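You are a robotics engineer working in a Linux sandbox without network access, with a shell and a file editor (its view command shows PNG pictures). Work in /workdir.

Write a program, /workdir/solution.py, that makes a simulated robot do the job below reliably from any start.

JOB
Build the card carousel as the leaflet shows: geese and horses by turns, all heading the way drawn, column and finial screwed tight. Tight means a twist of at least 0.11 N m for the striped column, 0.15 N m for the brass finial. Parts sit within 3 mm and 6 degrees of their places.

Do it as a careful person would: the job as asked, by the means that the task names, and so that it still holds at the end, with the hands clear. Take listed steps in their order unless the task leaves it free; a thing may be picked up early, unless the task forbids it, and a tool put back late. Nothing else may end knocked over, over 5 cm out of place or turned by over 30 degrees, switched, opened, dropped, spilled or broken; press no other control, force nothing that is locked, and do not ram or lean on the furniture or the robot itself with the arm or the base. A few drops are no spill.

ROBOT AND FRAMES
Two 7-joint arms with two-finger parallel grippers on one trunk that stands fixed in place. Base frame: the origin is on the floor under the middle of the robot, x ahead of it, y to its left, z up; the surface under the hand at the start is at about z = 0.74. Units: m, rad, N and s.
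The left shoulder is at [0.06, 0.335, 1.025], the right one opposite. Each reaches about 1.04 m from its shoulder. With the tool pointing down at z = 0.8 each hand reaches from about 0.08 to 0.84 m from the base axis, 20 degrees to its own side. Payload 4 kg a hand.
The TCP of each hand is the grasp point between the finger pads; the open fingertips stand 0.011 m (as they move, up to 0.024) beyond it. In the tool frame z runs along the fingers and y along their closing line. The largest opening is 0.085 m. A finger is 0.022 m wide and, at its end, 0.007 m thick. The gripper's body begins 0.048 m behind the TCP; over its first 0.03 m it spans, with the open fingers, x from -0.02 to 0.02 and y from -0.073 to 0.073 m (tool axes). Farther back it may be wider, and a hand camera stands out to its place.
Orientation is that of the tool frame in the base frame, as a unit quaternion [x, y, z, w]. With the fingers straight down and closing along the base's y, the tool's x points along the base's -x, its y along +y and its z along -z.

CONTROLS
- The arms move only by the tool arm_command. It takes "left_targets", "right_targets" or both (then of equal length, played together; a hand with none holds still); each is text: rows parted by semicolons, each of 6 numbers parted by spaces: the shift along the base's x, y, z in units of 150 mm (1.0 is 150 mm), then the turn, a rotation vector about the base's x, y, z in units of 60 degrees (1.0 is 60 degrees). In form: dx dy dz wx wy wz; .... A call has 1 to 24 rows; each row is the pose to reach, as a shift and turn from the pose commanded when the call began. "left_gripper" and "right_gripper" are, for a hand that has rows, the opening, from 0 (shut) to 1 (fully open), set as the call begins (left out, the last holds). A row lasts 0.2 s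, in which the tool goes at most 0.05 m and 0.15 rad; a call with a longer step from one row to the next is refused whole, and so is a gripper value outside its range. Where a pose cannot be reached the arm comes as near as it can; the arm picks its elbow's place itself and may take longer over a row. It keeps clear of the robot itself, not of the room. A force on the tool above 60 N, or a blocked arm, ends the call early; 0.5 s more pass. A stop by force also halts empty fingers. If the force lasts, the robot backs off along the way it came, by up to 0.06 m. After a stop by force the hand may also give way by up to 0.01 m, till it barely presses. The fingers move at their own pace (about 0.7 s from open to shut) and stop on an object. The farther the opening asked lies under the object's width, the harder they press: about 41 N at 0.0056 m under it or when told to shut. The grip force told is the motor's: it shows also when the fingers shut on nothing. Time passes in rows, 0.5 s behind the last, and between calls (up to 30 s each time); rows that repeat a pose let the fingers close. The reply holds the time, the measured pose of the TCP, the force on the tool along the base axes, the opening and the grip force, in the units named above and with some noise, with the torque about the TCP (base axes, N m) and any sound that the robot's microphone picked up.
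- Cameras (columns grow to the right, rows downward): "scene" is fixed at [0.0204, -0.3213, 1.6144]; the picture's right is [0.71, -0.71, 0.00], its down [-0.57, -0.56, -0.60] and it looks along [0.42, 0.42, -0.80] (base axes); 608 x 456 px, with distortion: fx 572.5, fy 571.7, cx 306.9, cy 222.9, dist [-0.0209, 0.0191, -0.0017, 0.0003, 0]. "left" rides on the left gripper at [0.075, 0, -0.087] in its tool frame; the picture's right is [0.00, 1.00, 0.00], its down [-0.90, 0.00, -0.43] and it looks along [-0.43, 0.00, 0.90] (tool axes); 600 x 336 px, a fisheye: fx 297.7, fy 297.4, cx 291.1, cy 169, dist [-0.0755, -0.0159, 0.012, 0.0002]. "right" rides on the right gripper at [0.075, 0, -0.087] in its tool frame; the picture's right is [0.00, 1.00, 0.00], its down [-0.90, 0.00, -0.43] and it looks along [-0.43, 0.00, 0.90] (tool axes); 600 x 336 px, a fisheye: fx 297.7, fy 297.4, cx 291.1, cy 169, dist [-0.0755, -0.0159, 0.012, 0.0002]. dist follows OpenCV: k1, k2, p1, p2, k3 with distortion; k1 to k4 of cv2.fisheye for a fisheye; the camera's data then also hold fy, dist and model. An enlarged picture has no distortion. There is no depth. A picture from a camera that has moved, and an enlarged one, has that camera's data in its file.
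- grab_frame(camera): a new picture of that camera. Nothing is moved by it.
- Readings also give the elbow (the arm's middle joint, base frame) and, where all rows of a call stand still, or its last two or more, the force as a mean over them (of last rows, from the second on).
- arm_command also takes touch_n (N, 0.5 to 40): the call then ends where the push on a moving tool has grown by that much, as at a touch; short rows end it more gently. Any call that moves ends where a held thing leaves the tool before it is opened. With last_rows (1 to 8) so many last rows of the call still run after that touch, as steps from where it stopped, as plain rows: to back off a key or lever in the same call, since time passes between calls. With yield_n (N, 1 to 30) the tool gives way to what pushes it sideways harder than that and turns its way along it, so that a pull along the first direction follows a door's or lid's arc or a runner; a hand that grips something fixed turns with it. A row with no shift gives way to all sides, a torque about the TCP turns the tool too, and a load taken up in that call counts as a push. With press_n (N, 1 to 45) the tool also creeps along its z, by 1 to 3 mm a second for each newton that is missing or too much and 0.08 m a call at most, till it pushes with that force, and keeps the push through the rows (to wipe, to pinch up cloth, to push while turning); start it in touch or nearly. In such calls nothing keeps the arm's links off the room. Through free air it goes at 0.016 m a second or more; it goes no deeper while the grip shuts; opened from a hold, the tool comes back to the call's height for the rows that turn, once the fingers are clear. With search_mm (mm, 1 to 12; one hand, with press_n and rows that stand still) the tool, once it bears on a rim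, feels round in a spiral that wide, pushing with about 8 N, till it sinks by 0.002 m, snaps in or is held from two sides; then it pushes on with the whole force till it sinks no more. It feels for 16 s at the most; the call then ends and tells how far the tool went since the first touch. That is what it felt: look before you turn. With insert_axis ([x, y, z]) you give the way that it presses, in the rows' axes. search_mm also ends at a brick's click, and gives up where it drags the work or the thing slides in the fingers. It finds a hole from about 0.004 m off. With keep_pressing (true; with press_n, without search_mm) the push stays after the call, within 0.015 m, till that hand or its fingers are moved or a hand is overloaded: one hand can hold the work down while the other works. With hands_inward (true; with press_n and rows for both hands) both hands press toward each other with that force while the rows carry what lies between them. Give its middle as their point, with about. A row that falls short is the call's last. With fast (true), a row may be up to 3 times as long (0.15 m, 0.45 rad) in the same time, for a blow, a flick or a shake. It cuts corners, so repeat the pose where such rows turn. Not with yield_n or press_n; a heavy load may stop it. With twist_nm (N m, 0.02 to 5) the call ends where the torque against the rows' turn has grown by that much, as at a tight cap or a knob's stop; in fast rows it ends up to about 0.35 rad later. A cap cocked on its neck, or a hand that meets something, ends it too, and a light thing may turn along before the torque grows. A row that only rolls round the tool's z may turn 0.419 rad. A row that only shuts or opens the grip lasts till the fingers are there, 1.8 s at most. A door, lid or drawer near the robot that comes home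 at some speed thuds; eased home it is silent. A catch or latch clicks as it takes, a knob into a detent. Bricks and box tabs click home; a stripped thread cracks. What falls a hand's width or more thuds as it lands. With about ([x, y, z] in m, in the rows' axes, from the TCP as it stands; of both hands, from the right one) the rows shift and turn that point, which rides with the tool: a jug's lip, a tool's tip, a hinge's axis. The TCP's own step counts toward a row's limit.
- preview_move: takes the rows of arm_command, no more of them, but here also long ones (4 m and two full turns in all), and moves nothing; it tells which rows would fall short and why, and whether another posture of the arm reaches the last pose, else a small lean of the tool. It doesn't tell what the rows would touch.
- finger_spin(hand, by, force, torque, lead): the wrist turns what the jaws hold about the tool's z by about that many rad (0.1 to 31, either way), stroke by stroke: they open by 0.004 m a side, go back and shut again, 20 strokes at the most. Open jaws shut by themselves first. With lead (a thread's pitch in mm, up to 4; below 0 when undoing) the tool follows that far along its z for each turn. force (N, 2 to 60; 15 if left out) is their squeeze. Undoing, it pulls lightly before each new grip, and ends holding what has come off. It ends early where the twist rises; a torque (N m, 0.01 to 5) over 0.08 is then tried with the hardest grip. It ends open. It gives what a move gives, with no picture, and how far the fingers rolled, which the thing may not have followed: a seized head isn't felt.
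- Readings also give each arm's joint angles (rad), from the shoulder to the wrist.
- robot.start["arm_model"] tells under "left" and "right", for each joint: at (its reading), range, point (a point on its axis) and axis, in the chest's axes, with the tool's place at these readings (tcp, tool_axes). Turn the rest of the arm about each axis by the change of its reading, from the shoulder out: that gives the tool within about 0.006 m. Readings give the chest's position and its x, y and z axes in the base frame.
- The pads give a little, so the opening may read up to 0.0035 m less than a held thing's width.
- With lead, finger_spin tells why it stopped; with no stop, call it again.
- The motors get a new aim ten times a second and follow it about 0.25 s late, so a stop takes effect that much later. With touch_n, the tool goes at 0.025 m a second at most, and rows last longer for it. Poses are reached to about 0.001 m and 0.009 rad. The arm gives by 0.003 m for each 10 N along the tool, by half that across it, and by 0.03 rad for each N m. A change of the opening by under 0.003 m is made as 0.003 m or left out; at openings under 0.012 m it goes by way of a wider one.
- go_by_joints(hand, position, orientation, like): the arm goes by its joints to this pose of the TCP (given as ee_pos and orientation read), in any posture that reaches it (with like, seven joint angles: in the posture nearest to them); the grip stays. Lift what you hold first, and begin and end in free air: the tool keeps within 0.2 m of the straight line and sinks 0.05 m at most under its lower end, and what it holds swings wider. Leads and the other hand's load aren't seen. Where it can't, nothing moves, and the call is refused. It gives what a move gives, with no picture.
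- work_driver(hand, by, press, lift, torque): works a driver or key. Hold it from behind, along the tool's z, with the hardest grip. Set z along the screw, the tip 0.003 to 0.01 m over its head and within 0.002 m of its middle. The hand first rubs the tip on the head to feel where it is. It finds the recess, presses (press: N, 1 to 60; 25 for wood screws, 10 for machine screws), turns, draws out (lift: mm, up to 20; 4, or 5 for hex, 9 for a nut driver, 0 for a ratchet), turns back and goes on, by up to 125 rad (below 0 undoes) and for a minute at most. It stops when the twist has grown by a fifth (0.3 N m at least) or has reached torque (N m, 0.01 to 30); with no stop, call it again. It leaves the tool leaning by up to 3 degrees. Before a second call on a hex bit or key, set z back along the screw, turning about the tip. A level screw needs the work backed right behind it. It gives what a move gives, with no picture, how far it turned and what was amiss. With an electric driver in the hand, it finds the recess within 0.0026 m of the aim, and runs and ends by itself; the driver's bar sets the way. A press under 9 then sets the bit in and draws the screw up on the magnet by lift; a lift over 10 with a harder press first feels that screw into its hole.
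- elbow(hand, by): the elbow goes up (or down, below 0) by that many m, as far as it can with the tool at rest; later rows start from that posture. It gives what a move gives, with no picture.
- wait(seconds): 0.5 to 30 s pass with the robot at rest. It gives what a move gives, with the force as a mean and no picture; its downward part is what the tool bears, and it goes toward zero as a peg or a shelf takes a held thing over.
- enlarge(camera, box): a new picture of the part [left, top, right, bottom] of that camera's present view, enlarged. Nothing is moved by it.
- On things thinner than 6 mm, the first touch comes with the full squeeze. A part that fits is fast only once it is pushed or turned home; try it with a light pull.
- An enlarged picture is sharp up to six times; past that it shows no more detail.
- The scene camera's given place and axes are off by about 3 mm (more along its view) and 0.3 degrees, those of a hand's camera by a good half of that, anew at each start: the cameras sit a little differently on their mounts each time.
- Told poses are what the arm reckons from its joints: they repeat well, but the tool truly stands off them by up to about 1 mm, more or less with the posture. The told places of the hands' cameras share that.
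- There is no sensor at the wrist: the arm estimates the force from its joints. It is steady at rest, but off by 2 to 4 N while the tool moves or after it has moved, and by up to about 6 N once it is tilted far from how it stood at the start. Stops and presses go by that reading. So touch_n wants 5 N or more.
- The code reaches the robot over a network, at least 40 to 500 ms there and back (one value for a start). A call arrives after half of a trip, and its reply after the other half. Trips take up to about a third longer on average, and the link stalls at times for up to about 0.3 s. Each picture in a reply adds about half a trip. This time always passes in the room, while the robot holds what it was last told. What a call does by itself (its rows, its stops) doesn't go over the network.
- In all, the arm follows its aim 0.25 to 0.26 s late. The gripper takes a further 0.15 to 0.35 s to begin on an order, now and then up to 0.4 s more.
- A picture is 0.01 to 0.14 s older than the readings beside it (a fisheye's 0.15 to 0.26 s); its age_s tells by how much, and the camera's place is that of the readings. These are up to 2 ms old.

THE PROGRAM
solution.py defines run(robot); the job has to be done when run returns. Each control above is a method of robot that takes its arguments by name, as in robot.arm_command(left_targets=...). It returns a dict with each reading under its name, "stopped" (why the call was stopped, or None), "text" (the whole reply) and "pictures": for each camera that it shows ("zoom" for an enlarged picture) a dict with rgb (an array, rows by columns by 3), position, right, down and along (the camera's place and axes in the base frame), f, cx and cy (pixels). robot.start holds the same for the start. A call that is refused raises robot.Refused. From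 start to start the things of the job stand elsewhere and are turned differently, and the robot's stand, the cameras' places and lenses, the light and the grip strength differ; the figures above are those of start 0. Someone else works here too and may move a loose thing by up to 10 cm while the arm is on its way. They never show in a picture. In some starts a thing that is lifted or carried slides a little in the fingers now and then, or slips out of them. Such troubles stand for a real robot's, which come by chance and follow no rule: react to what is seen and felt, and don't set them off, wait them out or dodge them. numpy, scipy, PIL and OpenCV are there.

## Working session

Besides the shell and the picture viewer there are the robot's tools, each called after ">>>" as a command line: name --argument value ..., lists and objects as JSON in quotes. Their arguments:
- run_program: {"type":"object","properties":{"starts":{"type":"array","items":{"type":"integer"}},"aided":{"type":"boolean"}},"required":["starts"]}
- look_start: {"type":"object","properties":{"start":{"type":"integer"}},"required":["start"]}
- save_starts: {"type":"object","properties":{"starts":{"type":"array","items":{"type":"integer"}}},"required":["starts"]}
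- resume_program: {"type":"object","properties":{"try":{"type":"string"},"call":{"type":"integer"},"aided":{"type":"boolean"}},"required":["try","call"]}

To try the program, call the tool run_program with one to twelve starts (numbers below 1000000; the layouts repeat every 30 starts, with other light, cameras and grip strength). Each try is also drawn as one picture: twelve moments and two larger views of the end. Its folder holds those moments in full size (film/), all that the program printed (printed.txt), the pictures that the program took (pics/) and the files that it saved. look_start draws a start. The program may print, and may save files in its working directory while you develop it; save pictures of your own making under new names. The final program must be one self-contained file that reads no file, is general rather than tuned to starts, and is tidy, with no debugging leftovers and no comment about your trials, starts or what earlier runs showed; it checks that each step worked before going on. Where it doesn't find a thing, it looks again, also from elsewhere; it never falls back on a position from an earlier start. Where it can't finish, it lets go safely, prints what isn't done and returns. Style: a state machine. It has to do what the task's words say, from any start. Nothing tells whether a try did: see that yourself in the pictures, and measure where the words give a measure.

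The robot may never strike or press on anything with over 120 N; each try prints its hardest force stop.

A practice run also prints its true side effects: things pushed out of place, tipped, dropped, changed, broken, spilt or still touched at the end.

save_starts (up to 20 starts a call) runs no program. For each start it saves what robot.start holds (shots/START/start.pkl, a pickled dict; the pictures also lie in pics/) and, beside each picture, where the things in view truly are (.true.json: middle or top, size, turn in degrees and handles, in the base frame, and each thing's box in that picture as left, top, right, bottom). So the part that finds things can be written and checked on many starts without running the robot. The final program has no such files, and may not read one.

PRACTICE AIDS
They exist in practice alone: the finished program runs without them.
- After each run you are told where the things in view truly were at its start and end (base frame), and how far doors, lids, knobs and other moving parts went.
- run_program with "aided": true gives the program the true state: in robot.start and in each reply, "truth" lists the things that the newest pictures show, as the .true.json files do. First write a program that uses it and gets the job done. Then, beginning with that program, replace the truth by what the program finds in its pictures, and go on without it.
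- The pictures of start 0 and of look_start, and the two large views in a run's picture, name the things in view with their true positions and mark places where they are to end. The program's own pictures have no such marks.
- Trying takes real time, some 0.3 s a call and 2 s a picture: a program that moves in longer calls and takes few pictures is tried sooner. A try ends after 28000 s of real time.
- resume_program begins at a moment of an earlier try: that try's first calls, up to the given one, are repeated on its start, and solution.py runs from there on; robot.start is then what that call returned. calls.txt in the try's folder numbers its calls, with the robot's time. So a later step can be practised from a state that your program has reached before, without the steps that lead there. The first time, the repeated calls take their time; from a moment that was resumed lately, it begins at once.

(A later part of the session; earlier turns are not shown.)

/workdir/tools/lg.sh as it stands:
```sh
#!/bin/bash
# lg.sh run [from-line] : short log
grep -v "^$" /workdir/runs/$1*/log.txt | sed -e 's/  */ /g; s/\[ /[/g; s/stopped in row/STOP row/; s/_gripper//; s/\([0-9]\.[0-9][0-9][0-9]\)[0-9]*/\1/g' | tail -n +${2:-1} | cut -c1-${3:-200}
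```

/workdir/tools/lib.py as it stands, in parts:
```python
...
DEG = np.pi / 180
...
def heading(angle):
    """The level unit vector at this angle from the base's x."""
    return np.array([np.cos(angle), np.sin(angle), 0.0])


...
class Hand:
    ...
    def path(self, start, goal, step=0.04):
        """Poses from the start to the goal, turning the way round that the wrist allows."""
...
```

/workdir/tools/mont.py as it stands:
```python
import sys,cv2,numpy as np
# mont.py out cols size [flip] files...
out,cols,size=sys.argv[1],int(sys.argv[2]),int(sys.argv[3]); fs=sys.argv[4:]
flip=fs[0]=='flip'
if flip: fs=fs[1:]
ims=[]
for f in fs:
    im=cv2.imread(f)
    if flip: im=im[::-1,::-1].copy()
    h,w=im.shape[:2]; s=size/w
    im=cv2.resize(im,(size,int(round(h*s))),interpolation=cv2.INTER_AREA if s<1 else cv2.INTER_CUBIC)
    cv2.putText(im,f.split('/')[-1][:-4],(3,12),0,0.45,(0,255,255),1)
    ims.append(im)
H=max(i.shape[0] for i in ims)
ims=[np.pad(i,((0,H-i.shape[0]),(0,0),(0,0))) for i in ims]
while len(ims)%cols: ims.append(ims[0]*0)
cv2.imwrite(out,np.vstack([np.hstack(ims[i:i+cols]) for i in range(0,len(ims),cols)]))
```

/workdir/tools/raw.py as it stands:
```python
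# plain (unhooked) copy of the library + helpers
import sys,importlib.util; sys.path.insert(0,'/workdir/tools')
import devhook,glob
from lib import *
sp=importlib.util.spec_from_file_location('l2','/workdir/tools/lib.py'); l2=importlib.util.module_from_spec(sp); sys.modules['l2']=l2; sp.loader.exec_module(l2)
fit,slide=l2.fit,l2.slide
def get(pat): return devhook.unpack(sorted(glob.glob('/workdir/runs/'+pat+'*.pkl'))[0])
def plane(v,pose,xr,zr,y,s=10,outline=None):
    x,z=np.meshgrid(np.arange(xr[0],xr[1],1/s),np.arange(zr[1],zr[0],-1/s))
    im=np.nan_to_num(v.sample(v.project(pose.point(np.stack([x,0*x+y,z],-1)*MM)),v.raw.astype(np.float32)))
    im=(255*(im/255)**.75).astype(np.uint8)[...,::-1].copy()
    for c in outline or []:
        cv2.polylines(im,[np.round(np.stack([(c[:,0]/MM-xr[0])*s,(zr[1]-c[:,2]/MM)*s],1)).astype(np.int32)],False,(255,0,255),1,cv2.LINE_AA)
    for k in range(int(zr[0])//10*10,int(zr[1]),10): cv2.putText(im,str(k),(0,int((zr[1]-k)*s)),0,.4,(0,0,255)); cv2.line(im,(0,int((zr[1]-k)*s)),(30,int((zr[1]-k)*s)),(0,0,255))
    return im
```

>>> run_program --starts '[0,3,7]' --aided true

```text
start 0: the program ran to its end; ended at 633 s after 350 calls; force stops 0; side effects: none; picture: runs/033_start0/film.png
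truly, at the start (base frame, m): carousel base middle [0.456, 0.062, 0.78], turned -90.0 degrees; plastic washer middle [0.291, 0.197, 0.759], turned -90.0 degrees; carousel deck middle [0.277, 0.331, 0.762], turned 176.0 degrees; carousel goose middle [0.43, -0.093, 0.801], turned -90.0 degrees; carousel horse middle [0.43, -0.169, 0.801], turned -90.0 degrees; carousel goose middle [0.51, -0.244, 0.801], turned -90.0 degrees; carousel horse middle [0.51, -0.094, 0.801], turned -90.0 degrees; carousel goose middle [0.51, -0.169, 0.801], turned -90.0 degrees; carousel horse middle [0.43, -0.244, 0.801], turned -90.0 degrees; striped canopy middle [0.483, 0.327, 0.773], turned -90.0 degrees; pennant flag middle [0.32, -0.191, 0.777], turned -90.0 degrees; striped column middle [0.571, 0.156, 0.764], turned 20.0 degrees; brass finial middle [0.369, -0.093, 0.762], turned 41.0 degrees; carousel leaflet middle [0.725, 0.061, 0.873], turned -90.0 degrees; carousel project board middle [0.401, 0.062, 0.751], turned -90.0 degrees; scalloped mount middle [0.574, -0.515, 0.799], turned -90.0 degrees
truly, at the end (base frame, m): carousel base middle [0.457, 0.062, 0.78], turned -102.0 degrees; carousel deck middle [0.457, 0.063, 0.786], turned -128.0 degrees; carousel goose middle [0.409, 0.043, 0.824], turned -68.0 degrees; carousel horse middle [0.505, 0.082, 0.824], turned 112.0 degrees; carousel goose middle [0.498, 0.031, 0.824], turned 51.0 degrees; carousel horse middle [0.45, 0.011, 0.824], turned -9.0 degrees; carousel goose middle [0.464, 0.114, 0.824], turned 172.0 degrees; carousel horse middle [0.43, -0.244, 0.801], turned -90.0 degrees; striped canopy middle [0.483, 0.327, 0.773], turned -90.0 degrees; pennant flag middle [0.32, -0.191, 0.777], turned -90.0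 degrees; striped column middle [0.457, 0.062, 0.865], turned 102.0 degrees; brass finial middle [0.369, -0.093, 0.762], turned 41.0 degrees; carousel leaflet middle [0.725, 0.061, 0.873], turned -90.0 degrees; carousel project board middle [0.401, 0.062, 0.751], turned -90.0 degrees; tree layer middle [0.526, -0.515, 0.799], turned -90.0 degrees; battery light bar middle [0.479, -0.515, 0.757], turned -90.0 degrees
CHECK, step 8: the horse does not sit in its place

start 3: the program ran to its end; ended at 182 s after 114 calls; force stops 0; side effects: none; picture: runs/033_start3/film.png
truly, at the start (base frame, m): carousel base middle [0.461, 0.021, 0.78], turned -91.0 degrees; plastic washer middle [0.298, 0.159, 0.759], turned -91.0 degrees; carousel deck middle [0.297, 0.313, 0.762], turned -25.0 degrees; carousel goose middle [0.433, -0.133, 0.801], turned -91.0 degrees; carousel horse middle [0.432, -0.209, 0.801], turned -91.0 degrees; carousel goose middle [0.51, -0.285, 0.801], turned -91.0 degrees; carousel horse middle [0.513, -0.135, 0.801], turned -91.0 degrees; carousel goose middle [0.512, -0.21, 0.801], turned -91.0 degrees; carousel horse middle [0.43, -0.284, 0.801], turned -91.0 degrees; striped canopy middle [0.492, 0.286, 0.773], turned -91.0 degrees; pennant flag middle [0.321, -0.229, 0.777], turned -91.0 degrees; striped column middle [0.627, 0.179, 0.755], turned 6.0 degrees; brass finial middle [0.264, -0.11, 0.762], turned -123.0 degrees; carousel leaflet middle [0.743, 0.096, 0.873], turned -88.0 degrees; carousel project board middle [0.406, 0.022, 0.751], turned -91.0 degrees
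truly, at the end (base frame, m): carousel base middle [0.461, 0.021, 0.78], turned -91.0 degrees; plastic washer middle [0.461, 0.022, 0.771], turned -114.0 degrees; carousel deck middle [0.461, 0.022, 0.786], turned -106.0 degrees; carousel goose middle [0.433, -0.133, 0.801], turned -91.0 degrees; carousel horse middle [0.432, -0.209, 0.801], turned -91.0 degrees; carousel goose middle [0.51, -0.285, 0.801], turned -91.0 degrees; carousel horse middle [0.513, -0.135, 0.801], turned -91.0 degrees; carousel goose middle [0.512, -0.21, 0.801], turned -91.0 degrees; carousel horse middle [0.43, -0.284, 0.801], turned -91.0 degrees; striped canopy middle [0.492, 0.286, 0.773], turned -91.0 degrees; pennant flag middle [0.321, -0.229, 0.777], turned -91.0 degrees; striped column middle [0.627, 0.179, 0.755], turned 6.0 degrees; brass finial middle [0.264, -0.11, 0.762], turned -123.0 degrees; carousel leaflet middle [0.743, 0.096, 0.873], turned -88.0 degrees; carousel project board middle [0.406, 0.022, 0.751], turned -91.0 degrees; tree layer middle [0.526, -0.565, 0.799], turned -90.0 degrees
PICK, step 3: no hand can get at the column

start 7: the program ran to its end; ended at 445 s after 246 calls; force stops 0; side effects: none; picture: runs/033_start7/film.png
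truly, at the start (base frame, m): carousel base middle [0.555, -0.13, 0.78], turned -90.0 degrees; plastic washer middle [0.39, 0.005, 0.759], turned -90.0 degrees; carousel deck middle [0.42, 0.125, 0.762], turned -90.0 degrees; carousel goose middle [0.53, -0.285, 0.801], turned -90.0 degrees; carousel horse middle [0.53, -0.36, 0.801], turned -90.0 degrees; carousel goose middle [0.61, -0.435, 0.801], turned -90.0 degrees; carousel horse middle [0.61, -0.285, 0.801], turned -90.0 degrees; carousel goose middle [0.61, -0.36, 0.801], turned -90.0 degrees; carousel horse middle [0.53, -0.435, 0.801], turned -90.0 degrees; striped canopy middle [0.582, 0.135, 0.773], turned -90.0 degrees; pennant flag middle [0.42, -0.383, 0.777], turned -90.0 degrees; striped column middle [0.703, -0.034, 0.755], turned -30.0 degrees; brass finial middle [0.423, -0.329, 0.762], turned 105.0 degrees; carousel project board middle [0.5, -0.13, 0.751], turned -90.0 degrees; tree layer middle [0.626, -0.715, 0.799], turned -90.0 degrees; battery light bar middle [0.579, -0.715, 0.757], turned -90.0 degrees
truly, at the end (base frame, m): carousel base middle [0.555, -0.128, 0.78], turned -121.0 degrees; plastic washer middle [0.555, -0.128, 0.771], turned -107.0 degrees; carousel deck middle [0.554, -0.128, 0.786], turned -88.0 degrees; carousel goose middle [0.502, -0.13, 0.824], turned -89.0 degrees; carousel horse middle [0.53, -0.36, 0.801], turned -90.0 degrees; carousel goose middle [0.61, -0.435, 0.801], turned -90.0 degrees; carousel horse middle [0.61, -0.285, 0.801], turned -90.0 degrees; carousel goose middle [0.579, -0.082, 0.824], turned 152.0 degrees; carousel horse middle [0.53, -0.435, 0.801], turned -90.0 degrees; striped canopy middle [0.582, 0.135, 0.773], turned -90.0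 degrees; pennant flag middle [0.42, -0.383, 0.777], turned -90.0 degrees; striped column middle [0.555, -0.128, 0.865], turned -121.0 degrees; brass finial middle [0.423, -0.329, 0.762], turned 104.0 degrees; carousel project board middle [0.5, -0.13, 0.751], turned -90.0 degrees; carousel leaflet middle [0.835, -0.162, 0.873], turned -92.0 degrees
CHECK, step 5: the goose does not sit in its place
```

```bash
cd /workdir; ls runs | tail -4; for r in $(ls runs | tail -3); do echo $r; tools/lg.sh $r | grep -E "==|!!" | tail -3; done
```

```text
032_start13
033_start0
033_start3
033_start7
033_start0
[345 660s] == CHECK horse 7 t=623
[350 668s] !! TROUBLE the horse does not sit in its place
[350 668s] == RECOVER horse 7 t=632
033_start3
[111 163s] == PICK column 2 t=174
[114 168s] !! TROUBLE no hand can get at the column
[114 168s] == RECOVER column 2 t=182
033_start7
[241 487s] == CHECK goose 4 t=433
[246 495s] !! TROUBLE the goose does not sit in its place
[246 495s] == RECOVER goose 4 t=444
```

```bash
cd /workdir && tools/lg.sh 033_start7 | awk '/== PICK column/{f=1} f' | grep -v glance | cut -c1-190 | head -75
```

```text
[104 149s] == PICK column 2 t=172
[104 149s] truth [('dec', 786, 0)]
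[106 151s] f027_column_measure sup 0.72 p [735.7 22.9 755.4] d [-2. -2.9 0.4] loc [-0.4 -0.3 3.5] rot [-0.3 0.2 -0.4]
[106 152s] plan 0.35 right z [0.29, 0.49, -0.82] x [0.42, 0.71, 0.57]
[108 154s] r {'right': 0.494} p [702.7 -33.9 819.7] F [1.4 -1.4 -0.2] Tz 0.14 w 41.6 g 0 
[109 154s] f028_column_measure sup 0.69 p [736.2 23. 754.9] d [0.5 0.1 -0.5] loc [0.5 0.4 -0.4] rot [0.1 -0. 0.2]
[111 156s] r {'touch_n': 10} p [703.2 -32.6 766.9] F [-0.7 -2.2 0. ] Tz 0.17 w 41.6 g 0 
[112 157s] r {'right': 0.0} p [703.1 -32.9 767.5] F [-1.2 -2.3 -0.6] Tz 0.15 w 29.9 g 42 
[113 159s] == RELAY column 2 t=187
[117 165s] f029_column_measure_load sup 0.80 p [470.6 -217.7 774.3] d [-0.1 -0.1 0. ] loc [0.1 -0.2 0. ] rot [1. 0.1 0.1]
[119 169s] r {'touch_n': 6} p [468.5 -203.9 813.8] F [-1.6 -1.5 -1.4] Tz 0.54 w 29.9 g 42 STOP row 9 (right hand): the force on the tool changed by as much as was asked; the 
[120 171s] r {'right': 0.494} p [468.5 -203.8 813.8] F [-1.7 -1.3 -1.7] Tz 0.54 w 42.4 g 0 
[121 173s] == PICK column 2 t=201
[121 173s] truth [('dec', 786, 0)]
[123 175s] f030_column_measure sup 0.76 p [471.4 -216.8 749. ] d [0.4 0.2 0. ] loc [0.4 0.2 0. ] rot [0. 0. 0.]
[123 175s] plan 0.07 right z [0.0, 0.0, -1.0] x [0.26, 0.97, 0.0]
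[125 176s] r {'right': 0.494} p [471.4 -216.1 927.3] F [-0.8 -1.2 0.3] Tz 0.23 w 42.4 g 0 
[126 177s] f031_column_measure sup 0.84 p [470.7 -215.9 749. ] d [-0.7 0.9 0. ] loc [-0.7 0.9 0. ] rot [0. 0. 0.]
[128 180s] r {'touch_n': 10} p [470.4 -216.1 839.9] F [-0.6 0.5 0.9] Tz 0.15 w 42.4 g 0 
[129 182s] r {'right': 0.0} p [470.4 -216. 839.9] F [-0.9 0.4 1.4] Tz 0.14 w 29.9 g 42 
[130 184s] == MOUNT column 2 t=215
[133 188s] f032_column_locate_carousel sup 0.95 p [554.2 -129.7 0. ] d [-0. -0.6 0. ] loc [-0.4 -0.5 0. ] rot [0. 0. -0.2]
[134 188s] f033_column_measure_mouth sup 0.89 p [554.6 -129.2 812. ] d [0.4 0.6 0. ] loc [0.1 0.7 0. ] rot [0. 0. 0.]
[136 190s] f034_column_measure_load sup 0.88 p [554.1 -129.5 836.1] d [-0.4 -0.5 -1.3] loc [-0.1 -0.7 -1.3] rot [0.3 -0.2 0. ]
[138 192s] r {'touch_n': 9} p [555. -128.4 911.9] F [-0.7 -1.4 0. ] Tz 0.13 w 29.9 g 42 
[140 194s] r {'touch_n': 9} p [555. -128.6 907. ] F [-0.2 -1.1 -1. ] Tz 0.00 w 29.9 g 42 
[142 200s] r {'touch_n': 6} p [554.5 -129.2 894.6] F [-0.5 -1. 0.4] Tz 0.21 w 29.9 g 42 STOP row 13 (right hand): the force on the tool changed by as much as was asked; the 
[143 201s] r {'right': 0.494} p [554.9 -128.1 895.3] F [-0.1 -0.9 -0.2] Tz 0.15 w 42.4 g 0 
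[144 202s] == SCREW column 2 t=229
[146 205s] r {'right': 0.494} p [555.1 -129.4 981.8] F [1. -0.2 0.1] Tz 0.13 w 42.4 g 0 [('l base', -90.0), ('column', -90.0), ('finial', 105.0)]
[147 205s] f035_column_measure sup 0.81 p [554. -129.1 803. ] d [-0.7 0.1 0. ] loc [-0.6 -0.3 0. ] rot [0. 0. 0.]
[149 209s] r {'touch_n': 10} p [554.1 -129.6 893.7] F [-0.1 -0.2 0.4] Tz 0.15 w 42.4 g 0 [('l base', -90.0), ('column', -90.0), ('finial', 105.0)]
[150 210s] r {'right': 0.0} p [553.9 -129.1 893.6] F [0.3 0.5 0.6] Tz 0.14 w 29.9 g 42 [('l base', -90.0), ('column', -90.0), ('finial', 105.0)]
[151 226s] r {'press_n': 6.0, 'twist_nm': 0.25} p [554.4 -129.3 893.1] F [-1.5 -2.2 4.1] Tz 0.16 w 29.9 g 42 [('l base', -90.0), ('column', 80.0), ('finial', 105.0)]
[152 228s] r {'right': 0.494} p [554.3 -129.3 893.1] F [-0.1 -1.2 -0.8] Tz 0.15 w 42.4 g 0 [('l base', -90.0), ('column', 80.0), ('finial', 105.0)]
[155 234s] r {'right': 0.0} p [553.5 -128.5 893.7] F [0. -1. 1.2] Tz -0.02 w 29.6 g 41 [('l base', -90.0), ('column', 80.0), ('finial', 105.0)]
[156 245s] r {'press_n': 6.0, 'twist_nm': 0.25} p [554.6 -128.5 893.3] F [0.1 0.9 -1.4] Tz -0.10 w 29.6 g 42 STOP row 11 (right hand): the torque grew by the amount asked; the commanded pose
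[157 251s] r {'press_n': 6.0} p [555. -128.8 893.2] F [0.5 -2.3 7.5] Tz 0.02 w 29.6 g 42 [('l base', -90.0), ('column', -36.0), ('finial', 105.0)]
[158 254s] r {'right': 0.494} p [555. -128.8 893.2] F [1.5 -1.1 0.5] Tz 0.01 w 42.4 g 0 [('l base', -90.0), ('column', -36.0), ('finial', 105.0)]
[161 259s] r {'right': 0.0} p [553.9 -129.1 893.9] F [0.6 0.8 -0.7] Tz 0.02 w 29.6 g 42 [('l base', -90.0), ('column', -36.0), ('finial', 105.0)]
[162 284s] r {'press_n': 6.0, 'twist_nm': 0.25} p [554.4 -129.1 893.1] F [-1.6 -1.3 5.9] Tz -0.12 w 29.6 g 42 [('l base', -90.0), ('column', 135.0), ('finial', 104.0)]
[163 286s] r {'right': 0.494} p [554.4 -129.1 893.1] F [-0.8 -0.8 -0.9] Tz -0.14 w 42.4 g 0 [('l base', -90.0), ('column', 135.0), ('finial', 104.0)]
[166 292s] r {'right': 0.0} p [554. -129.3 894.3] F [-0.1 -0.8 -0.3] Tz -0.04 w 29.9 g 41 [('l base', -90.0), ('column', 135.0), ('finial', 104.0)]
[167 310s] r {'press_n': 6.0, 'twist_nm': 0.25} p [554. -129.1 893.6] F [0.3 -0.3 5.3] Tz 0.08 w 29.9 g 42 [('l base', -90.0), ('column', -55.0), ('finial', 104.0)]
[168 313s] r {'right': 0.494} p [554.2 -129. 893.4] F [-0.3 -0.8 -0.1] Tz 0.06 w 42.4 g 0 [('l base', -90.0), ('column', -55.0), ('finial', 104.0)]
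[171 318s] r {'right': 0.0} p [553.5 -128.5 894.1] F [0.9 -0.1 2. ] Tz -0.04 w 29.6 g 42 [('l base', -90.0), ('column', -55.0), ('finial', 104.0)]
[172 340s] r {'press_n': 6.0, 'twist_nm': 0.25} p [554.4 -129.7 893.4] F [0.7 -3.6 6. ] Tz 0.01 w 29.6 g 42 [('l base', -90.0), ('column', 115.0), ('finial', 104.0)]
[173 342s] r {'right': 0.494} p [554.4 -129.8 893.4] F [0. -2.4 -1.1] Tz 0.01 w 42.4 g 0 [('l base', -90.0), ('column', 115.0), ('finial', 104.0)]
[176 348s] r {'right': 0.0} p [553.7 -128.8 893.7] F [-0.3 -2.6 -1.3] Tz 0.07 w 29.9 g 42 [('l base', -90.0), ('column', 115.0), ('finial', 104.0)]
[177 365s] r {'press_n': 6.0, 'twist_nm': 0.25} p [554.4 -128.8 893. ] F [-1.1 -1.5 5.7] Tz 0.13 w 29.9 g 42 [('l base', -91.0), ('column', -75.0), ('finial', 105.0)]
[178 367s] r {'right': 0.494} p [554.4 -128.8 893.1] F [0.7 0.4 0.7] Tz 0.02 w 42.4 g 0 [('l base', -91.0), ('column', -75.0), ('finial', 105.0)]
[181 373s] r {'right': 0.0} p [554.2 -129. 893.7] F [1.9 1.4 -0.7] Tz 0.01 w 29.6 g 42 [('l base', -91.0), ('column', -75.0), ('finial', 105.0)]
[182 378s] r {'press_n': 6.0, 'twist_nm': 0.25} p [554.3 -129. 893.6] F [-0.7 -2.5 -0.5] Tz -0.05 w 29.6 g 42 STOP row 4 (right hand): the torque grew by the amount asked; the commanded pose
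[183 385s] r {'press_n': 6.0} p [554.4 -127.8 893.2] F [-0.1 -0.9 6.5] Tz 0.53 w 29.6 g 42 [('l base', -121.0), ('column', -121.0), ('finial', 104.0)]
[184 387s] r {'right': 0.494} p [554.4 -127.7 893.2] F [0. -0.9 -0.6] Tz 0.00 w 42.4 g 0 [('l base', -121.0), ('column', -121.0), ('finial', 104.0)]
[185 389s] == CHECK column 2 t=342
[187 391s] f036_column_locate_carousel sup 0.62 p [553.9 -126.5 0. ] d [-0.3 3.2 0. ] loc [1.3 2.9 0. ] rot [0. 0. -29.]
[188 391s] f037_column_check sup 0.60 p [553.7 -126.1 800.5] d [-0.3 -0.2 1. ] loc [0. -0.3 1. ] rot [0.6 0.5 -0. ]
[188 391s] == PICK goose 3 t=344
[188 391s] truth [('dec', 786, 0)]
[190 394s] f038_goose_measure sup 0.65 p [529.7 -284.1 750.4] d [-1.3 0.9 0. ] loc [-0.9 -1.2 0. ] rot [0. 0. -2.1]
[190 394s] plan 0.28 right z [0.0, 0.57, -0.82] x [-0.0, -0.82, -0.57]
[193 401s] r {'right': 0.2} p [529.8 -289.1 904.1] F [-0.7 0.9 1.5] Tz -0.07 w 17.2 g 0 
[194 402s] f039_goose_measure sup 0.67 p [529.6 -284.1 750.4] d [-0.1 0. 0. ] loc [-0. -0.1 0. ] rot [0. 0. 0.3]
[196 404s] r {'touch_n': 10} p [530. -288.1 852.2] F [0.9 1.1 0.7] Tz 0.18 w 17.2 g 0 
[197 405s] r {'right': 0.0} p [530. -288.1 852.3] F [0.7 1.1 0.9] Tz 0.19 w 2.9 g 37 
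[198 408s] == MOUNT goose 3 t=364
[200 411s] f040_goose_locate_carousel sup 0.69 p [554. -126.7 0. ] d [0.1 -0.1 0. ] loc [0.1 -0.1 0. ] rot [0. 0. -0.2]
[204 418s] f041_goose_measure_mouth sup 1.00 p [502. -128.4 783. ] d [-0. -0.7 0. ] loc [0.7 -0. 0. ] rot [0. 0. 0.]
[204 418s] f042_goose_measure_load sup 0.65 p [502.2 -126.7 807.4] d [-0.1 0.3 -0. ] loc [-0.3 -0.1 0. ] rot [-0. 0. 0.]
[206 421s] r {'touch_n': 9} p [502.2 -132.4 893.1] F [0.4 0.9 -0.2] Tz 0.24 w 2.9 g 36 
[208 423s] r {'touch_n': 9} p [502. -132.2 887.7] F [0.1 0.2 -0.3] Tz 0.23 w 2.9 g 37 
[210 428s] r {'touch_n': 6} p [501.7 -132.7 876. ] F [0.8 -0.4 1.3] Tz 0.07 w 2.9 g 36 
[211 430s] r {'right': 0.2} p [501.7 -132.7 875.9] F [0.8 -0.4 1.4] Tz 0.08 w 16.9 g 0 
[212 431s] == CHECK goose 3 t=381
```

```bash
cd /workdir && tools/lg.sh 033_start0 | awk '/== SCREW column/{f=1} /== CHECK column/{f=0} f' | tail -9 | cut -c1-250; tools/lg.sh 033_start0 | tail -5;  tools/lg.sh 033_start7 | tail -5; cd runs; python3 ../tools/mont.py /tmp/m.jpg 4 400 $(ls 033_start0/f*.jpg | tail -2) $(ls 033_start7/f*.jpg | tail -2)
```

```text
[180 334s] l {'press_n': 6.0, 'twist_nm': 0.25} p [454.9 61.1 893.9] F [-1.5 -1.9 6.5] Tz 0.05 w 29.7 g 41 [('l base', -90.0), ('column', 74.0), ('finial', 41.0)]
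[181 336s] l {'left': 0.494} p [454.7 61.1 893.8] F [-0.4 -1.8 -0.2] Tz 0.02 w 42.3 g 0 [('l base', -90.0), ('column', 74.0), ('finial', 41.0)]
[184 340s] l {'left': 0.0} p [455.6 62.2 893.8] F [1.4 -0.2 0.6] Tz 0.03 w 29.9 g 41 [('l base', -90.0), ('column', 74.0), ('finial', 41.0)]
[185 355s] l {'press_n': 6.0, 'twist_nm': 0.25} p [455.2 61.3 893.1] F [-1.8 0.7 5.6] Tz 0.04 w 29.9 g 40 [('l base', -90.0), ('column', -116.0), ('finial', 41.0)]
[186 357s] l {'left': 0.494} p [455.1 61.3 893.2] F [-0.7 -0.1 0.1] Tz 0.03 w 42.3 g 0 [('l base', -90.0), ('column', -116.0), ('finial', 41.0)]
[189 363s] l {'left': 0.0} p [455.3 62.1 894.1] F [1.3 0.3 -0.2] Tz 0.02 w 29.2 g 41 [('l base', -90.0), ('column', -116.0), ('finial', 41.0)]
[190 372s] l {'press_n': 6.0, 'twist_nm': 0.25} p [455.8 61.6 893.7] F [0.2 1.4 -0.9] Tz -0.14 w 29.2 g 41 STOP row 15 (left hand): the torque grew by the amount asked; the commanded pose is [('l base
[191 378s] l {'press_n': 6.0} p [456.6 61.9 893.2] F [-0.6 0.6 5.5] Tz 0.54 w 29.7 g 40 [('l base', -102.0), ('column', 102.0), ('finial', 41.0)]
[192 380s] l {'left': 0.494} p [456.6 62. 893.2] F [0.1 0.7 -0.8] Tz 0.03 w 42.3 g 0 [('l base', -102.0), ('column', 102.0), ('finial', 41.0)]
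[345 660s] == CHECK horse 7 t=623
[349 667s] f071_horse_locate_carousel sup 0.57 p [457.2 63.4 0. ] d [0.3 1. 0. ] loc [1. -0.1 0. ] rot [0. 0. 4.1]
[350 668s] f072_horse_check sup 0.46 p [506.7 83.5 778. ] d [2.4 -2.5 4.6] loc [-3.3 -0.7 4.7] rot [-0.8 -0.7 0.8]
[350 668s] !! TROUBLE the horse does not sit in its place
[350 668s] == RECOVER horse 7 t=632
[241 487s] == CHECK goose 4 t=433
[245 494s] f050_goose_locate_carousel sup 0.52 p [553.8 -128.5 0. ] d [-1.4 -1.1 0. ] loc [-1.5 -1. 0. ] rot [0. 0. -0.1]
[246 495s] f051_goose_check sup 0.68 p [578.8 -83. 770.4] d [1.2 0. -3. ] loc [-1. -0.5 -3. ] rot [0.1 0.3 0.4]
[246 495s] !! TROUBLE the goose does not sit in its place
[246 495s] == RECOVER goose 4 t=444
```

View /tmp/m.jpg

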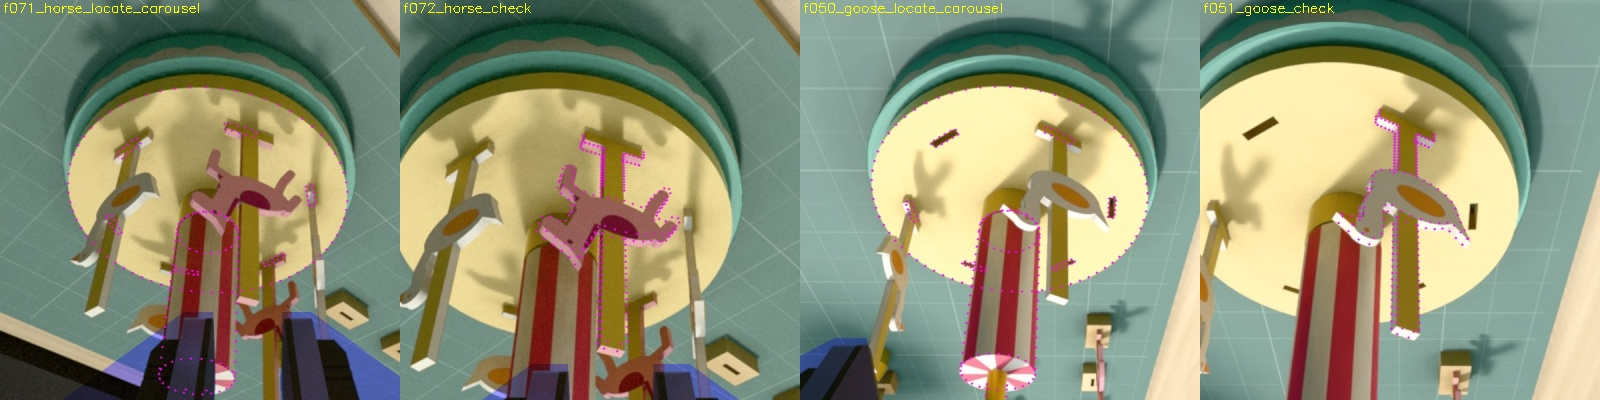

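```bash
cd /workdir && grep -h "torque grew" runs/033_start0/log.txt runs/033_start7/log.txt runs/031*/log.txt | sed 's/.*F \[/F [/; s/the torque grew.*pose//' | cut -c1-200; tools/lg.sh 033_start3 | tail -5; tools/lg.sh 033_start0 | grep -E "truth|_check|locate|mouth|load" | tail -42 | cut -c1-150; tools/lg.sh 033_start7 | grep truth | tail -1
```

```text
F [ 0.2  1.4 -0.9] Tz -0.14 w 29.2 g 41 stopped in row 15 (left hand):  is   [('l base', -90.0), ('column', 127.0), ('finial', 41.0)]
F [ 0.1  0.9 -1.4] Tz -0.10 w 29.6 g 42 stopped in row 11 (right hand):  is  [('l base', -90.0), ('column', -6.0), ('finial', 105.0)]
F [-0.7 -2.5 -0.5] Tz -0.05 w 29.6 g 42 stopped in row 4 (right hand):  is   [('l base', -93.0), ('column', -92.0), ('finial', 104.0)]
F [1.1 1.3 0.2] Tz -0.03 w 23.5 g 20 stopped in row 17 (right hand):  is 
F [0.  0.7 2.2] Tz 0.01 w 23.5 g 20 stopped in row 13 (right hand):  is 
[111 163s] == PICK column 2 t=174
[111 163s] truth [('dec', 786, 0)]
[114 168s] f027_column_measure sup 0.91 p [633.6 113.9 755. ] d [-4.2 4. -0. ] loc [0. 3.8 4.5] rot [0.2 0. -0.2]
[114 168s] !! TROUBLE no hand can get at the column
[114 168s] == RECOVER column 2 t=182
[89 134s] f023_deck_measure_mouth sup 0.56 p [455.6 61.7 812. ] d [-0.9 -0.8 0. ] loc [-0.8 0.9 0. ] rot [0. 0. 0.]
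[93 138s] f024_deck_measure_load sup 0.99 p [454.5 61.5 836.5] d [0.2 0.1 -0.3] loc [0.1 -0.2 -0.3] rot [-0.2 0.1 0. ]
[104 156s] f025_deck_locate_carousel sup 0.96 p [455.6 61.6 0. ] d [-0.8 -0.9 0. ] loc [-0.9 0.8 0. ] rot [0. 0. -0.1]
[105 157s] f026_deck_check sup 0.78 p [455.4 62. 773.2] d [0.7 1.2 0.2] loc [1.2 -0.7 0.2] rot [0.1 0.3 -0. ]
[105 157s] truth [('dec', 786, 0)]
[122 186s] f029_column_measure_load sup 0.61 p [372.1 154.2 774.5] d [0.8 0.4 -0.3] loc [0.8 0.1 -0.3] rot [0.1 -0.4 0. ]
[126 193s] truth [('dec', 786, 0)]
[139 214s] f032_column_locate_carousel sup 0.79 p [455.4 61.8 0. ] d [-0.2 0.1 0. ] loc [0.1 0.2 0. ] rot [0. 0. -0.]
[140 215s] f033_column_measure_mouth sup 0.72 p [455.8 62.5 812. ] d [0.4 0.8 0. ] loc [-0.6 0.6 0. ] rot [0. 0. 0.]
[142 217s] f034_column_measure_load sup 0.76 p [454.8 64.1 833. ] d [-0.7 1.1 -3.3] loc [-1.2 -0.4 -3.3] rot [-0.7 -0.2 0. ]
[195 384s] f036_column_locate_carousel sup 0.67 p [456.4 62.3 0. ] d [1. 0.5 0. ] loc [0.5 -1. 0. ] rot [0. 0. -9.]
[196 385s] f037_column_check sup 0.69 p [456.6 62.4 800.1] d [0.4 -0.1 0.6] loc [0.1 0.4 0.6] rot [0. 0.1 -0. ]
[196 385s] truth [('dec', 786, 0)]
[208 407s] f040_goose_locate_carousel sup 0.77 p [456.9 61.5 0. ] d [0.5 -0.8 0. ] loc [-0.7 -0.6 0. ] rot [0. 0. 0.2]
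[210 409s] f041_goose_measure_mouth sup 1.00 p [408.4 42.9 783. ] d [0. 0.2 0. ] loc [-0.2 0.1 0. ] rot [0. 0. 0.]
[210 409s] f042_goose_measure_load sup 1.00 p [409.4 42.8 808. ] d [0.5 -0.5 -0. ] loc [0.6 0.3 0. ] rot [-0. 0. -0.]
[221 429s] f043_goose_locate_carousel sup 0.72 p [457.8 61.8 0. ] d [0.9 0.3 0. ] loc [0.5 -0.8 0. ] rot [0. 0. -0.2]
[222 430s] f044_goose_check sup 0.82 p [409.6 43.4 772.6] d [-0. -0.1 -0.8] loc [0.1 -0.1 -0.8] rot [0. 0.2 0.5]
[222 430s] truth [('dec', 786, 0), ('goo', 824, 4)]
[237 461s] f047_goose_locate_carousel sup 0.68 p [457.4 62. 0. ] d [-0.4 0.2 0. ] loc [0.1 0.4 0. ] rot [0. 0. -0.2]
[239 463s] f048_goose_measure_mouth sup 1.00 p [465.3 113.3 783. ] d [-0.4 -0. 0. ] loc [0.4 0.1 0. ] rot [0. 0. 0.]
[239 463s] f049_goose_measure_load sup 1.00 p [465.4 112.8 808. ] d [-0.8 -0.1 -0. ] loc [0.8 0.2 -0. ] rot [0. 0. -0.]
[256 489s] f050_goose_locate_carousel sup 0.52 p [456.7 63.3 0. ] d [-0.7 1.3 0. ] loc [1.2 0.9 0. ] rot [0. 0. -0.2]
[257 490s] f051_goose_check sup 0.76 p [464.8 114.6 773.2] d [0. -0. -0.2] loc [-0. 0. -0.2] rot [0.3 -0.3 0.5]
[257 490s] truth [('dec', 786, 0), ('goo', 824, 4), ('goo', 824, 0)]
[273 526s] f054_goose_locate_carousel sup 0.73 p [457. 63.3 0. ] d [0.3 0. 0. ] loc [0.1 -0.3 0. ] rot [0. 0. -0.6]
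[275 528s] f055_goose_measure_mouth sup 0.95 p [497.4 30.2 783. ] d [0.5 0.3 0. ] loc [0.5 -0.2 0. ] rot [0. 0. 0.]
[275 528s] f056_goose_measure_load sup 1.00 p [497.3 29.5 808.8] d [-0.3 -0.6 -0. ] loc [-0.7 -0.1 -0. ] rot [-0. -0. 0.]
[287 550s] f057_goose_locate_carousel sup 0.62 p [457.9 62. 0. ] d [0.9 -1.3 0. ] loc [-1.1 -1.1 0. ] rot [0. 0. 0.8]
[288 551s] f058_goose_check sup 0.75 p [498.3 29.2 773.4] d [-0.5 -0.3 -0. ] loc [-0.5 0.2 -0. ] rot [-0. -0.1 -0.6]
[288 551s] truth [('dec', 786, 0), ('goo', 824, 4), ('goo', 824, 0), ('goo', 824, 0)]
[301 576s] f061_horse_locate_carousel sup 0.57 p [457.1 61.9 0. ] d [-0.8 -0.1 0. ] loc [-0.2 0.8 0. ] rot [0. 0. -0.2]
[305 582s] f062_horse_measure_mouth sup 1.00 p [450.3 10.7 783. ] d [1.6 0. 0. ] loc [1.6 0.3 0. ] rot [0. 0. 0.]
[305 582s] f063_horse_measure_load sup 1.00 p [448.4 11.1 807.8] d [0. 0.3 0. ] loc [-0. 0.3 -0. ] rot [-0. 0. -0.]
[315 603s] f064_horse_locate_carousel sup 0.55 p [457.3 62.3 0. ] d [0.2 0.4 0. ] loc [0.4 -0.1 0. ] rot [0. 0. 1.7]
[316 604s] f065_horse_check sup 0.74 p [450.8 10.6 773.4] d [-1.2 -0.3 -0. ] loc [-1.2 -0.4 -0. ] rot [-0. -0.1 -1.4]
[316 604s] truth [('dec', 786, 0), ('goo', 824, 1), ('goo', 824, 0), ('hor', 824, 0), ('goo', 824, 1)]
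[329 632s] f068_horse_locate_carousel sup 0.59 p [457. 62.4 0. ] d [-0.3 0.1 0. ] loc [0. 0.3 0. ] rot [0. 0. 0.]
[333 638s] f069_horse_measure_mouth sup 1.00 p [505.8 81.6 783. ] d [0.8 -0.5 0. ] loc [-0.8 -0.5 0. ] rot [0. 0. 0.]
[333 638s] f070_horse_measure_load sup 1.00 p [506.2 81.4 808.4] d [0.5 -0.8 -0. ] loc [-0.9 -0.2 0. ] rot [-0. 0. -0.]
[349 667s] f071_horse_locate_carousel sup 0.57 p [457.2 63.4 0. ] d [0.3 1. 0. ] loc [1. -0.1 0. ] rot [0. 0. 4.1]
[350 668s] f072_horse_check sup 0.46 p [506.7 83.5 778. ] d [2.4 -2.5 4.6] loc [-3.3 -0.7 4.7] rot [-0.8 -0.7 0.8]
[216 439s] truth [('dec', 786, 0), ('goo', 824, 2)]
```

```bash
cd /workdir && cat tools/dry.py; cat tools/tab.py | head -30
```

```text
# planner feasibility on the true layouts
import sys,time,pickle; sys.path.insert(0,'/workdir/tools')
from lib import *
from tab import truth
import glob
def leaflets():
    L={}
    for s in range(30):
        for t in truth(s):
            if 'leaflet' in t['name']: L[s]=t
    for f in glob.glob('runs/01[56]_*/survey.pkl'):
        for o in pickle.load(open(f,'rb')):
            for t in o['truth']:
                if 'leaflet' in t['name']: L[int(f[-13:-11])%30]=t
    return L
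LF=leaflets()
class Robot:
    def __init__(s,n): s.start=pickle.load(open(f'shots/{n}/start.pkl','rb'))
def put(job,h,pose):
    r=job.link.readings; r[h.side+'_ee_pos']=pose.p; r[h.side+'_orientation']=Rotation.from_matrix(pose.R).as_quat()
    q=list(r[h.side+'_joint angles']); q[6]=h.sense*h.posture(pose)[3]; r[h.side+'_joint angles']=q
def setup(n,flip=0):
    job=Job(Robot(n)); room=job.room; T=truth(n); g=lambda w:[t for t in T if t['name'].split()[-1]==w]
    b=g('base')[0]; yaw=(b['yaw']+90)*DEG
    room.mat=Pose(at_height(b['centre'],MAT_Z)-0.055*heading(yaw)).spun(yaw)
    l=LF.get(n,dict(centre=np.array(b['centre'])+[0.28,0,0],yaw=-90)); ly=(l['yaw']+90)*DEG
    room.leaflet=Pose(at_height(l['centre'],TABLE_Z)-0.0975*heading(ly)).spun(ly)
    room.move_carousel(Pose(at_height(b['centre'],0)))
    for kind in dict.fromkeys(STEPS):
        for part,t in zip(room.loose(kind),g(kind.name)):
            part.pose=Pose(at_height(t['centre'],kind.rests[0])).spun(t['yaw']*DEG)
            if kind is FLAG: part.pose=part.pose@Pose(-0.0115*EX)
            if kind is COLUMN and t['tilt']>45: part.pose=Pose(t['centre']).spun(t['yaw']*DEG+flip*np.pi)@LAID@Pose(-kind.middle)
        if len(g(kind.name))<len(room.loose(kind)): print('missing',kind.name)
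    room.holders=[Pose(at_height(p.pose.p,MAT_Z)) for p in room.parts if p.pose and p.kind in (WASHER,GOOSE,HORSE,FLAG)]
    for h in job.hands: put(job,h,h.rest)
    return job
if __name__=='__main__':
  rng=np.random.default_rng(0)
  for n in map(int,sys.argv[1:]) if sys.argv[1:] else range(30):
    job=setup(n,n%2); room,pl=job.room,job.planner; out='%2d'%n; t0=time.time()
    for kind in STEPS:
        c=[p for p in room.loose(kind) if p.pose]
        if not c: continue
        part=min(c,key=lambda p:level_distance(p.pose.p,room.carousel.p)); out+=' |'+kind.name[:3]
        for k in range(4):
            vp=pl.viewpoint(job.hands,part.middle,kind.size,part)
            if not vp: out+=' NOVIEW'
            direct=not part.lying and pl.transfer(job.hands,part,room.seats(kind))
            places=room.seats(kind) if direct else pl.way_stations(job.hands,part)
            plan=direct or pl.transfer(job.hands,part,places)
            if not plan: out+=' NOPLAN'; break
            c,h,grip=plan; put(job,h,part.pose@grip); job.link.readings[h.side+'_width']=kind.width
            place=pl.place(h,part,grip.inverse(),places)[1]; out+=' %s%.1f'%(h.side[0],c)
            if direct:
                ld=Load(h,part,grip.inverse(),None); s=pl.sighting(ld,(place@grip).R,at_height(room.carousel.p,kind.mouth))
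                if not s: out+=' NOSIGHT'
                else:
                    put(job,h,s[1]); goal=(place@grip).shifted((kind.mouth-kind.seat+HOVER)*EZ)
                    e=max(h.strain(p) for p in pl.route(h,ld,goal))
                    if e>1: out+=' HIGH%.2f'%e
            else: out+='^' if place.lean<1 else '_'
            part.pose=place; put(job,h,(place@grip).shifted(0.06*EZ))
            if direct: part.mounted=True; break
        if kind is DECK: room.carousel=room.carousel.spun(rng.uniform(0,1.05))
    print(out,'%.0fs'%(time.time()-t0),flush=True)
import json,pickle,glob,numpy as np,cv2
def truth(s):
    T={}
    L=[]
    for c in ['scene','left','right']:
        for t in json.load(open(f'shots/{s}/pics/000_{c}.true.json'))['things']:
            k=(t['name'],tuple(t['centre']))
            if k not in T: T[k]=t; L.append(t)
    return L
if __name__=='__main__':
  for s in range(30):
    d=pickle.load(open(f'shots/{s}/start.pkl','rb'))
    print('==',s,d['pictures']['scene']['position'],d['left_ee_pos'],d['right_ee_pos'],d['chest position'])
    L=truth(s)
    print('  '+'; '.join(f"{t['name'].replace('carousel ','')[:12]} {t['centre'][0]:.3f},{t['centre'][1]:.3f},{t['centre'][2]:.3f} y{t['yaw']:.0f}" for t in sorted(L,key=lambda t:t['name']) if any(w in t['name'] for w in ['carousel','striped','finial','washer','pennant'])))
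```

```bash
cd /workdir && for s in 0 3 7; do grep " mat " runs/033_start$s/log.txt | cut -c1-110; done; cat > /tmp/d3.py <<'EOF'
import sys; sys.path.insert(0,'/workdir/tools')
from raw import *
for s,c,y in ((0,(0.725,0.061),-90),(3,(0.743,0.096),-88),(7,(0.835,-0.162),-92)):
    print(s,(np.array([*c,0])-0.0975*heading((y+90)*DEG))*1000)
EOF
python3 /tmp/d3.py; python3 tools/dry.py 3 33 2>&1 | head -1; ls runs/033_start3/*.jpg | tail -1
```

```text
[21 27s]    mat [401.  65. 749.] 0 leaflet [627.  61. 740.] 0 base [457.  61. 780.]; washer [291. 199. 759.]; 
[47 67s]    mat [401.  63. 749.] 0 leaflet [627.  63. 740.] 0 base [457.  61. 780.]; washer [293. 197. 759.]; 
[21 29s]    mat [409.  23. 749.] -1 leaflet [651.  95. 740.] 1 base [463.  21. 780.]; washer [301. 161. 759.];
[47 68s]    mat [407.  23. 749.] -1 leaflet [647.  95. 740.] 2 base [461.  21. 780.]; washer [299. 159. 759.];
[22 30s]    mat [ 499. -129.  749.] 0 leaflet [ 739. -153.  740.] -4 base [ 555. -129.  780.]; washer [389.   
[48 68s]    mat [ 501. -127.  749.] 0 leaflet [ 739. -153.  740.] -4 base [ 557. -129.  780.]; washer [391.   
0 [627.5  61.    0. ]
3 [645.6  92.6   0. ]
7 [ 737.6 -158.6    0. ]
 3 |was r0.2 |dec r0.4 |col r1.7^ l0.1 |goo r0.4 |goo r0.5 |goo r0.7 |hor r0.6 |hor l0.5 |hor l0.5 |can l0.2 |fin l0.1 |fla r0.4 1s
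runs/033_start3/f027_column_measure.jpg
```

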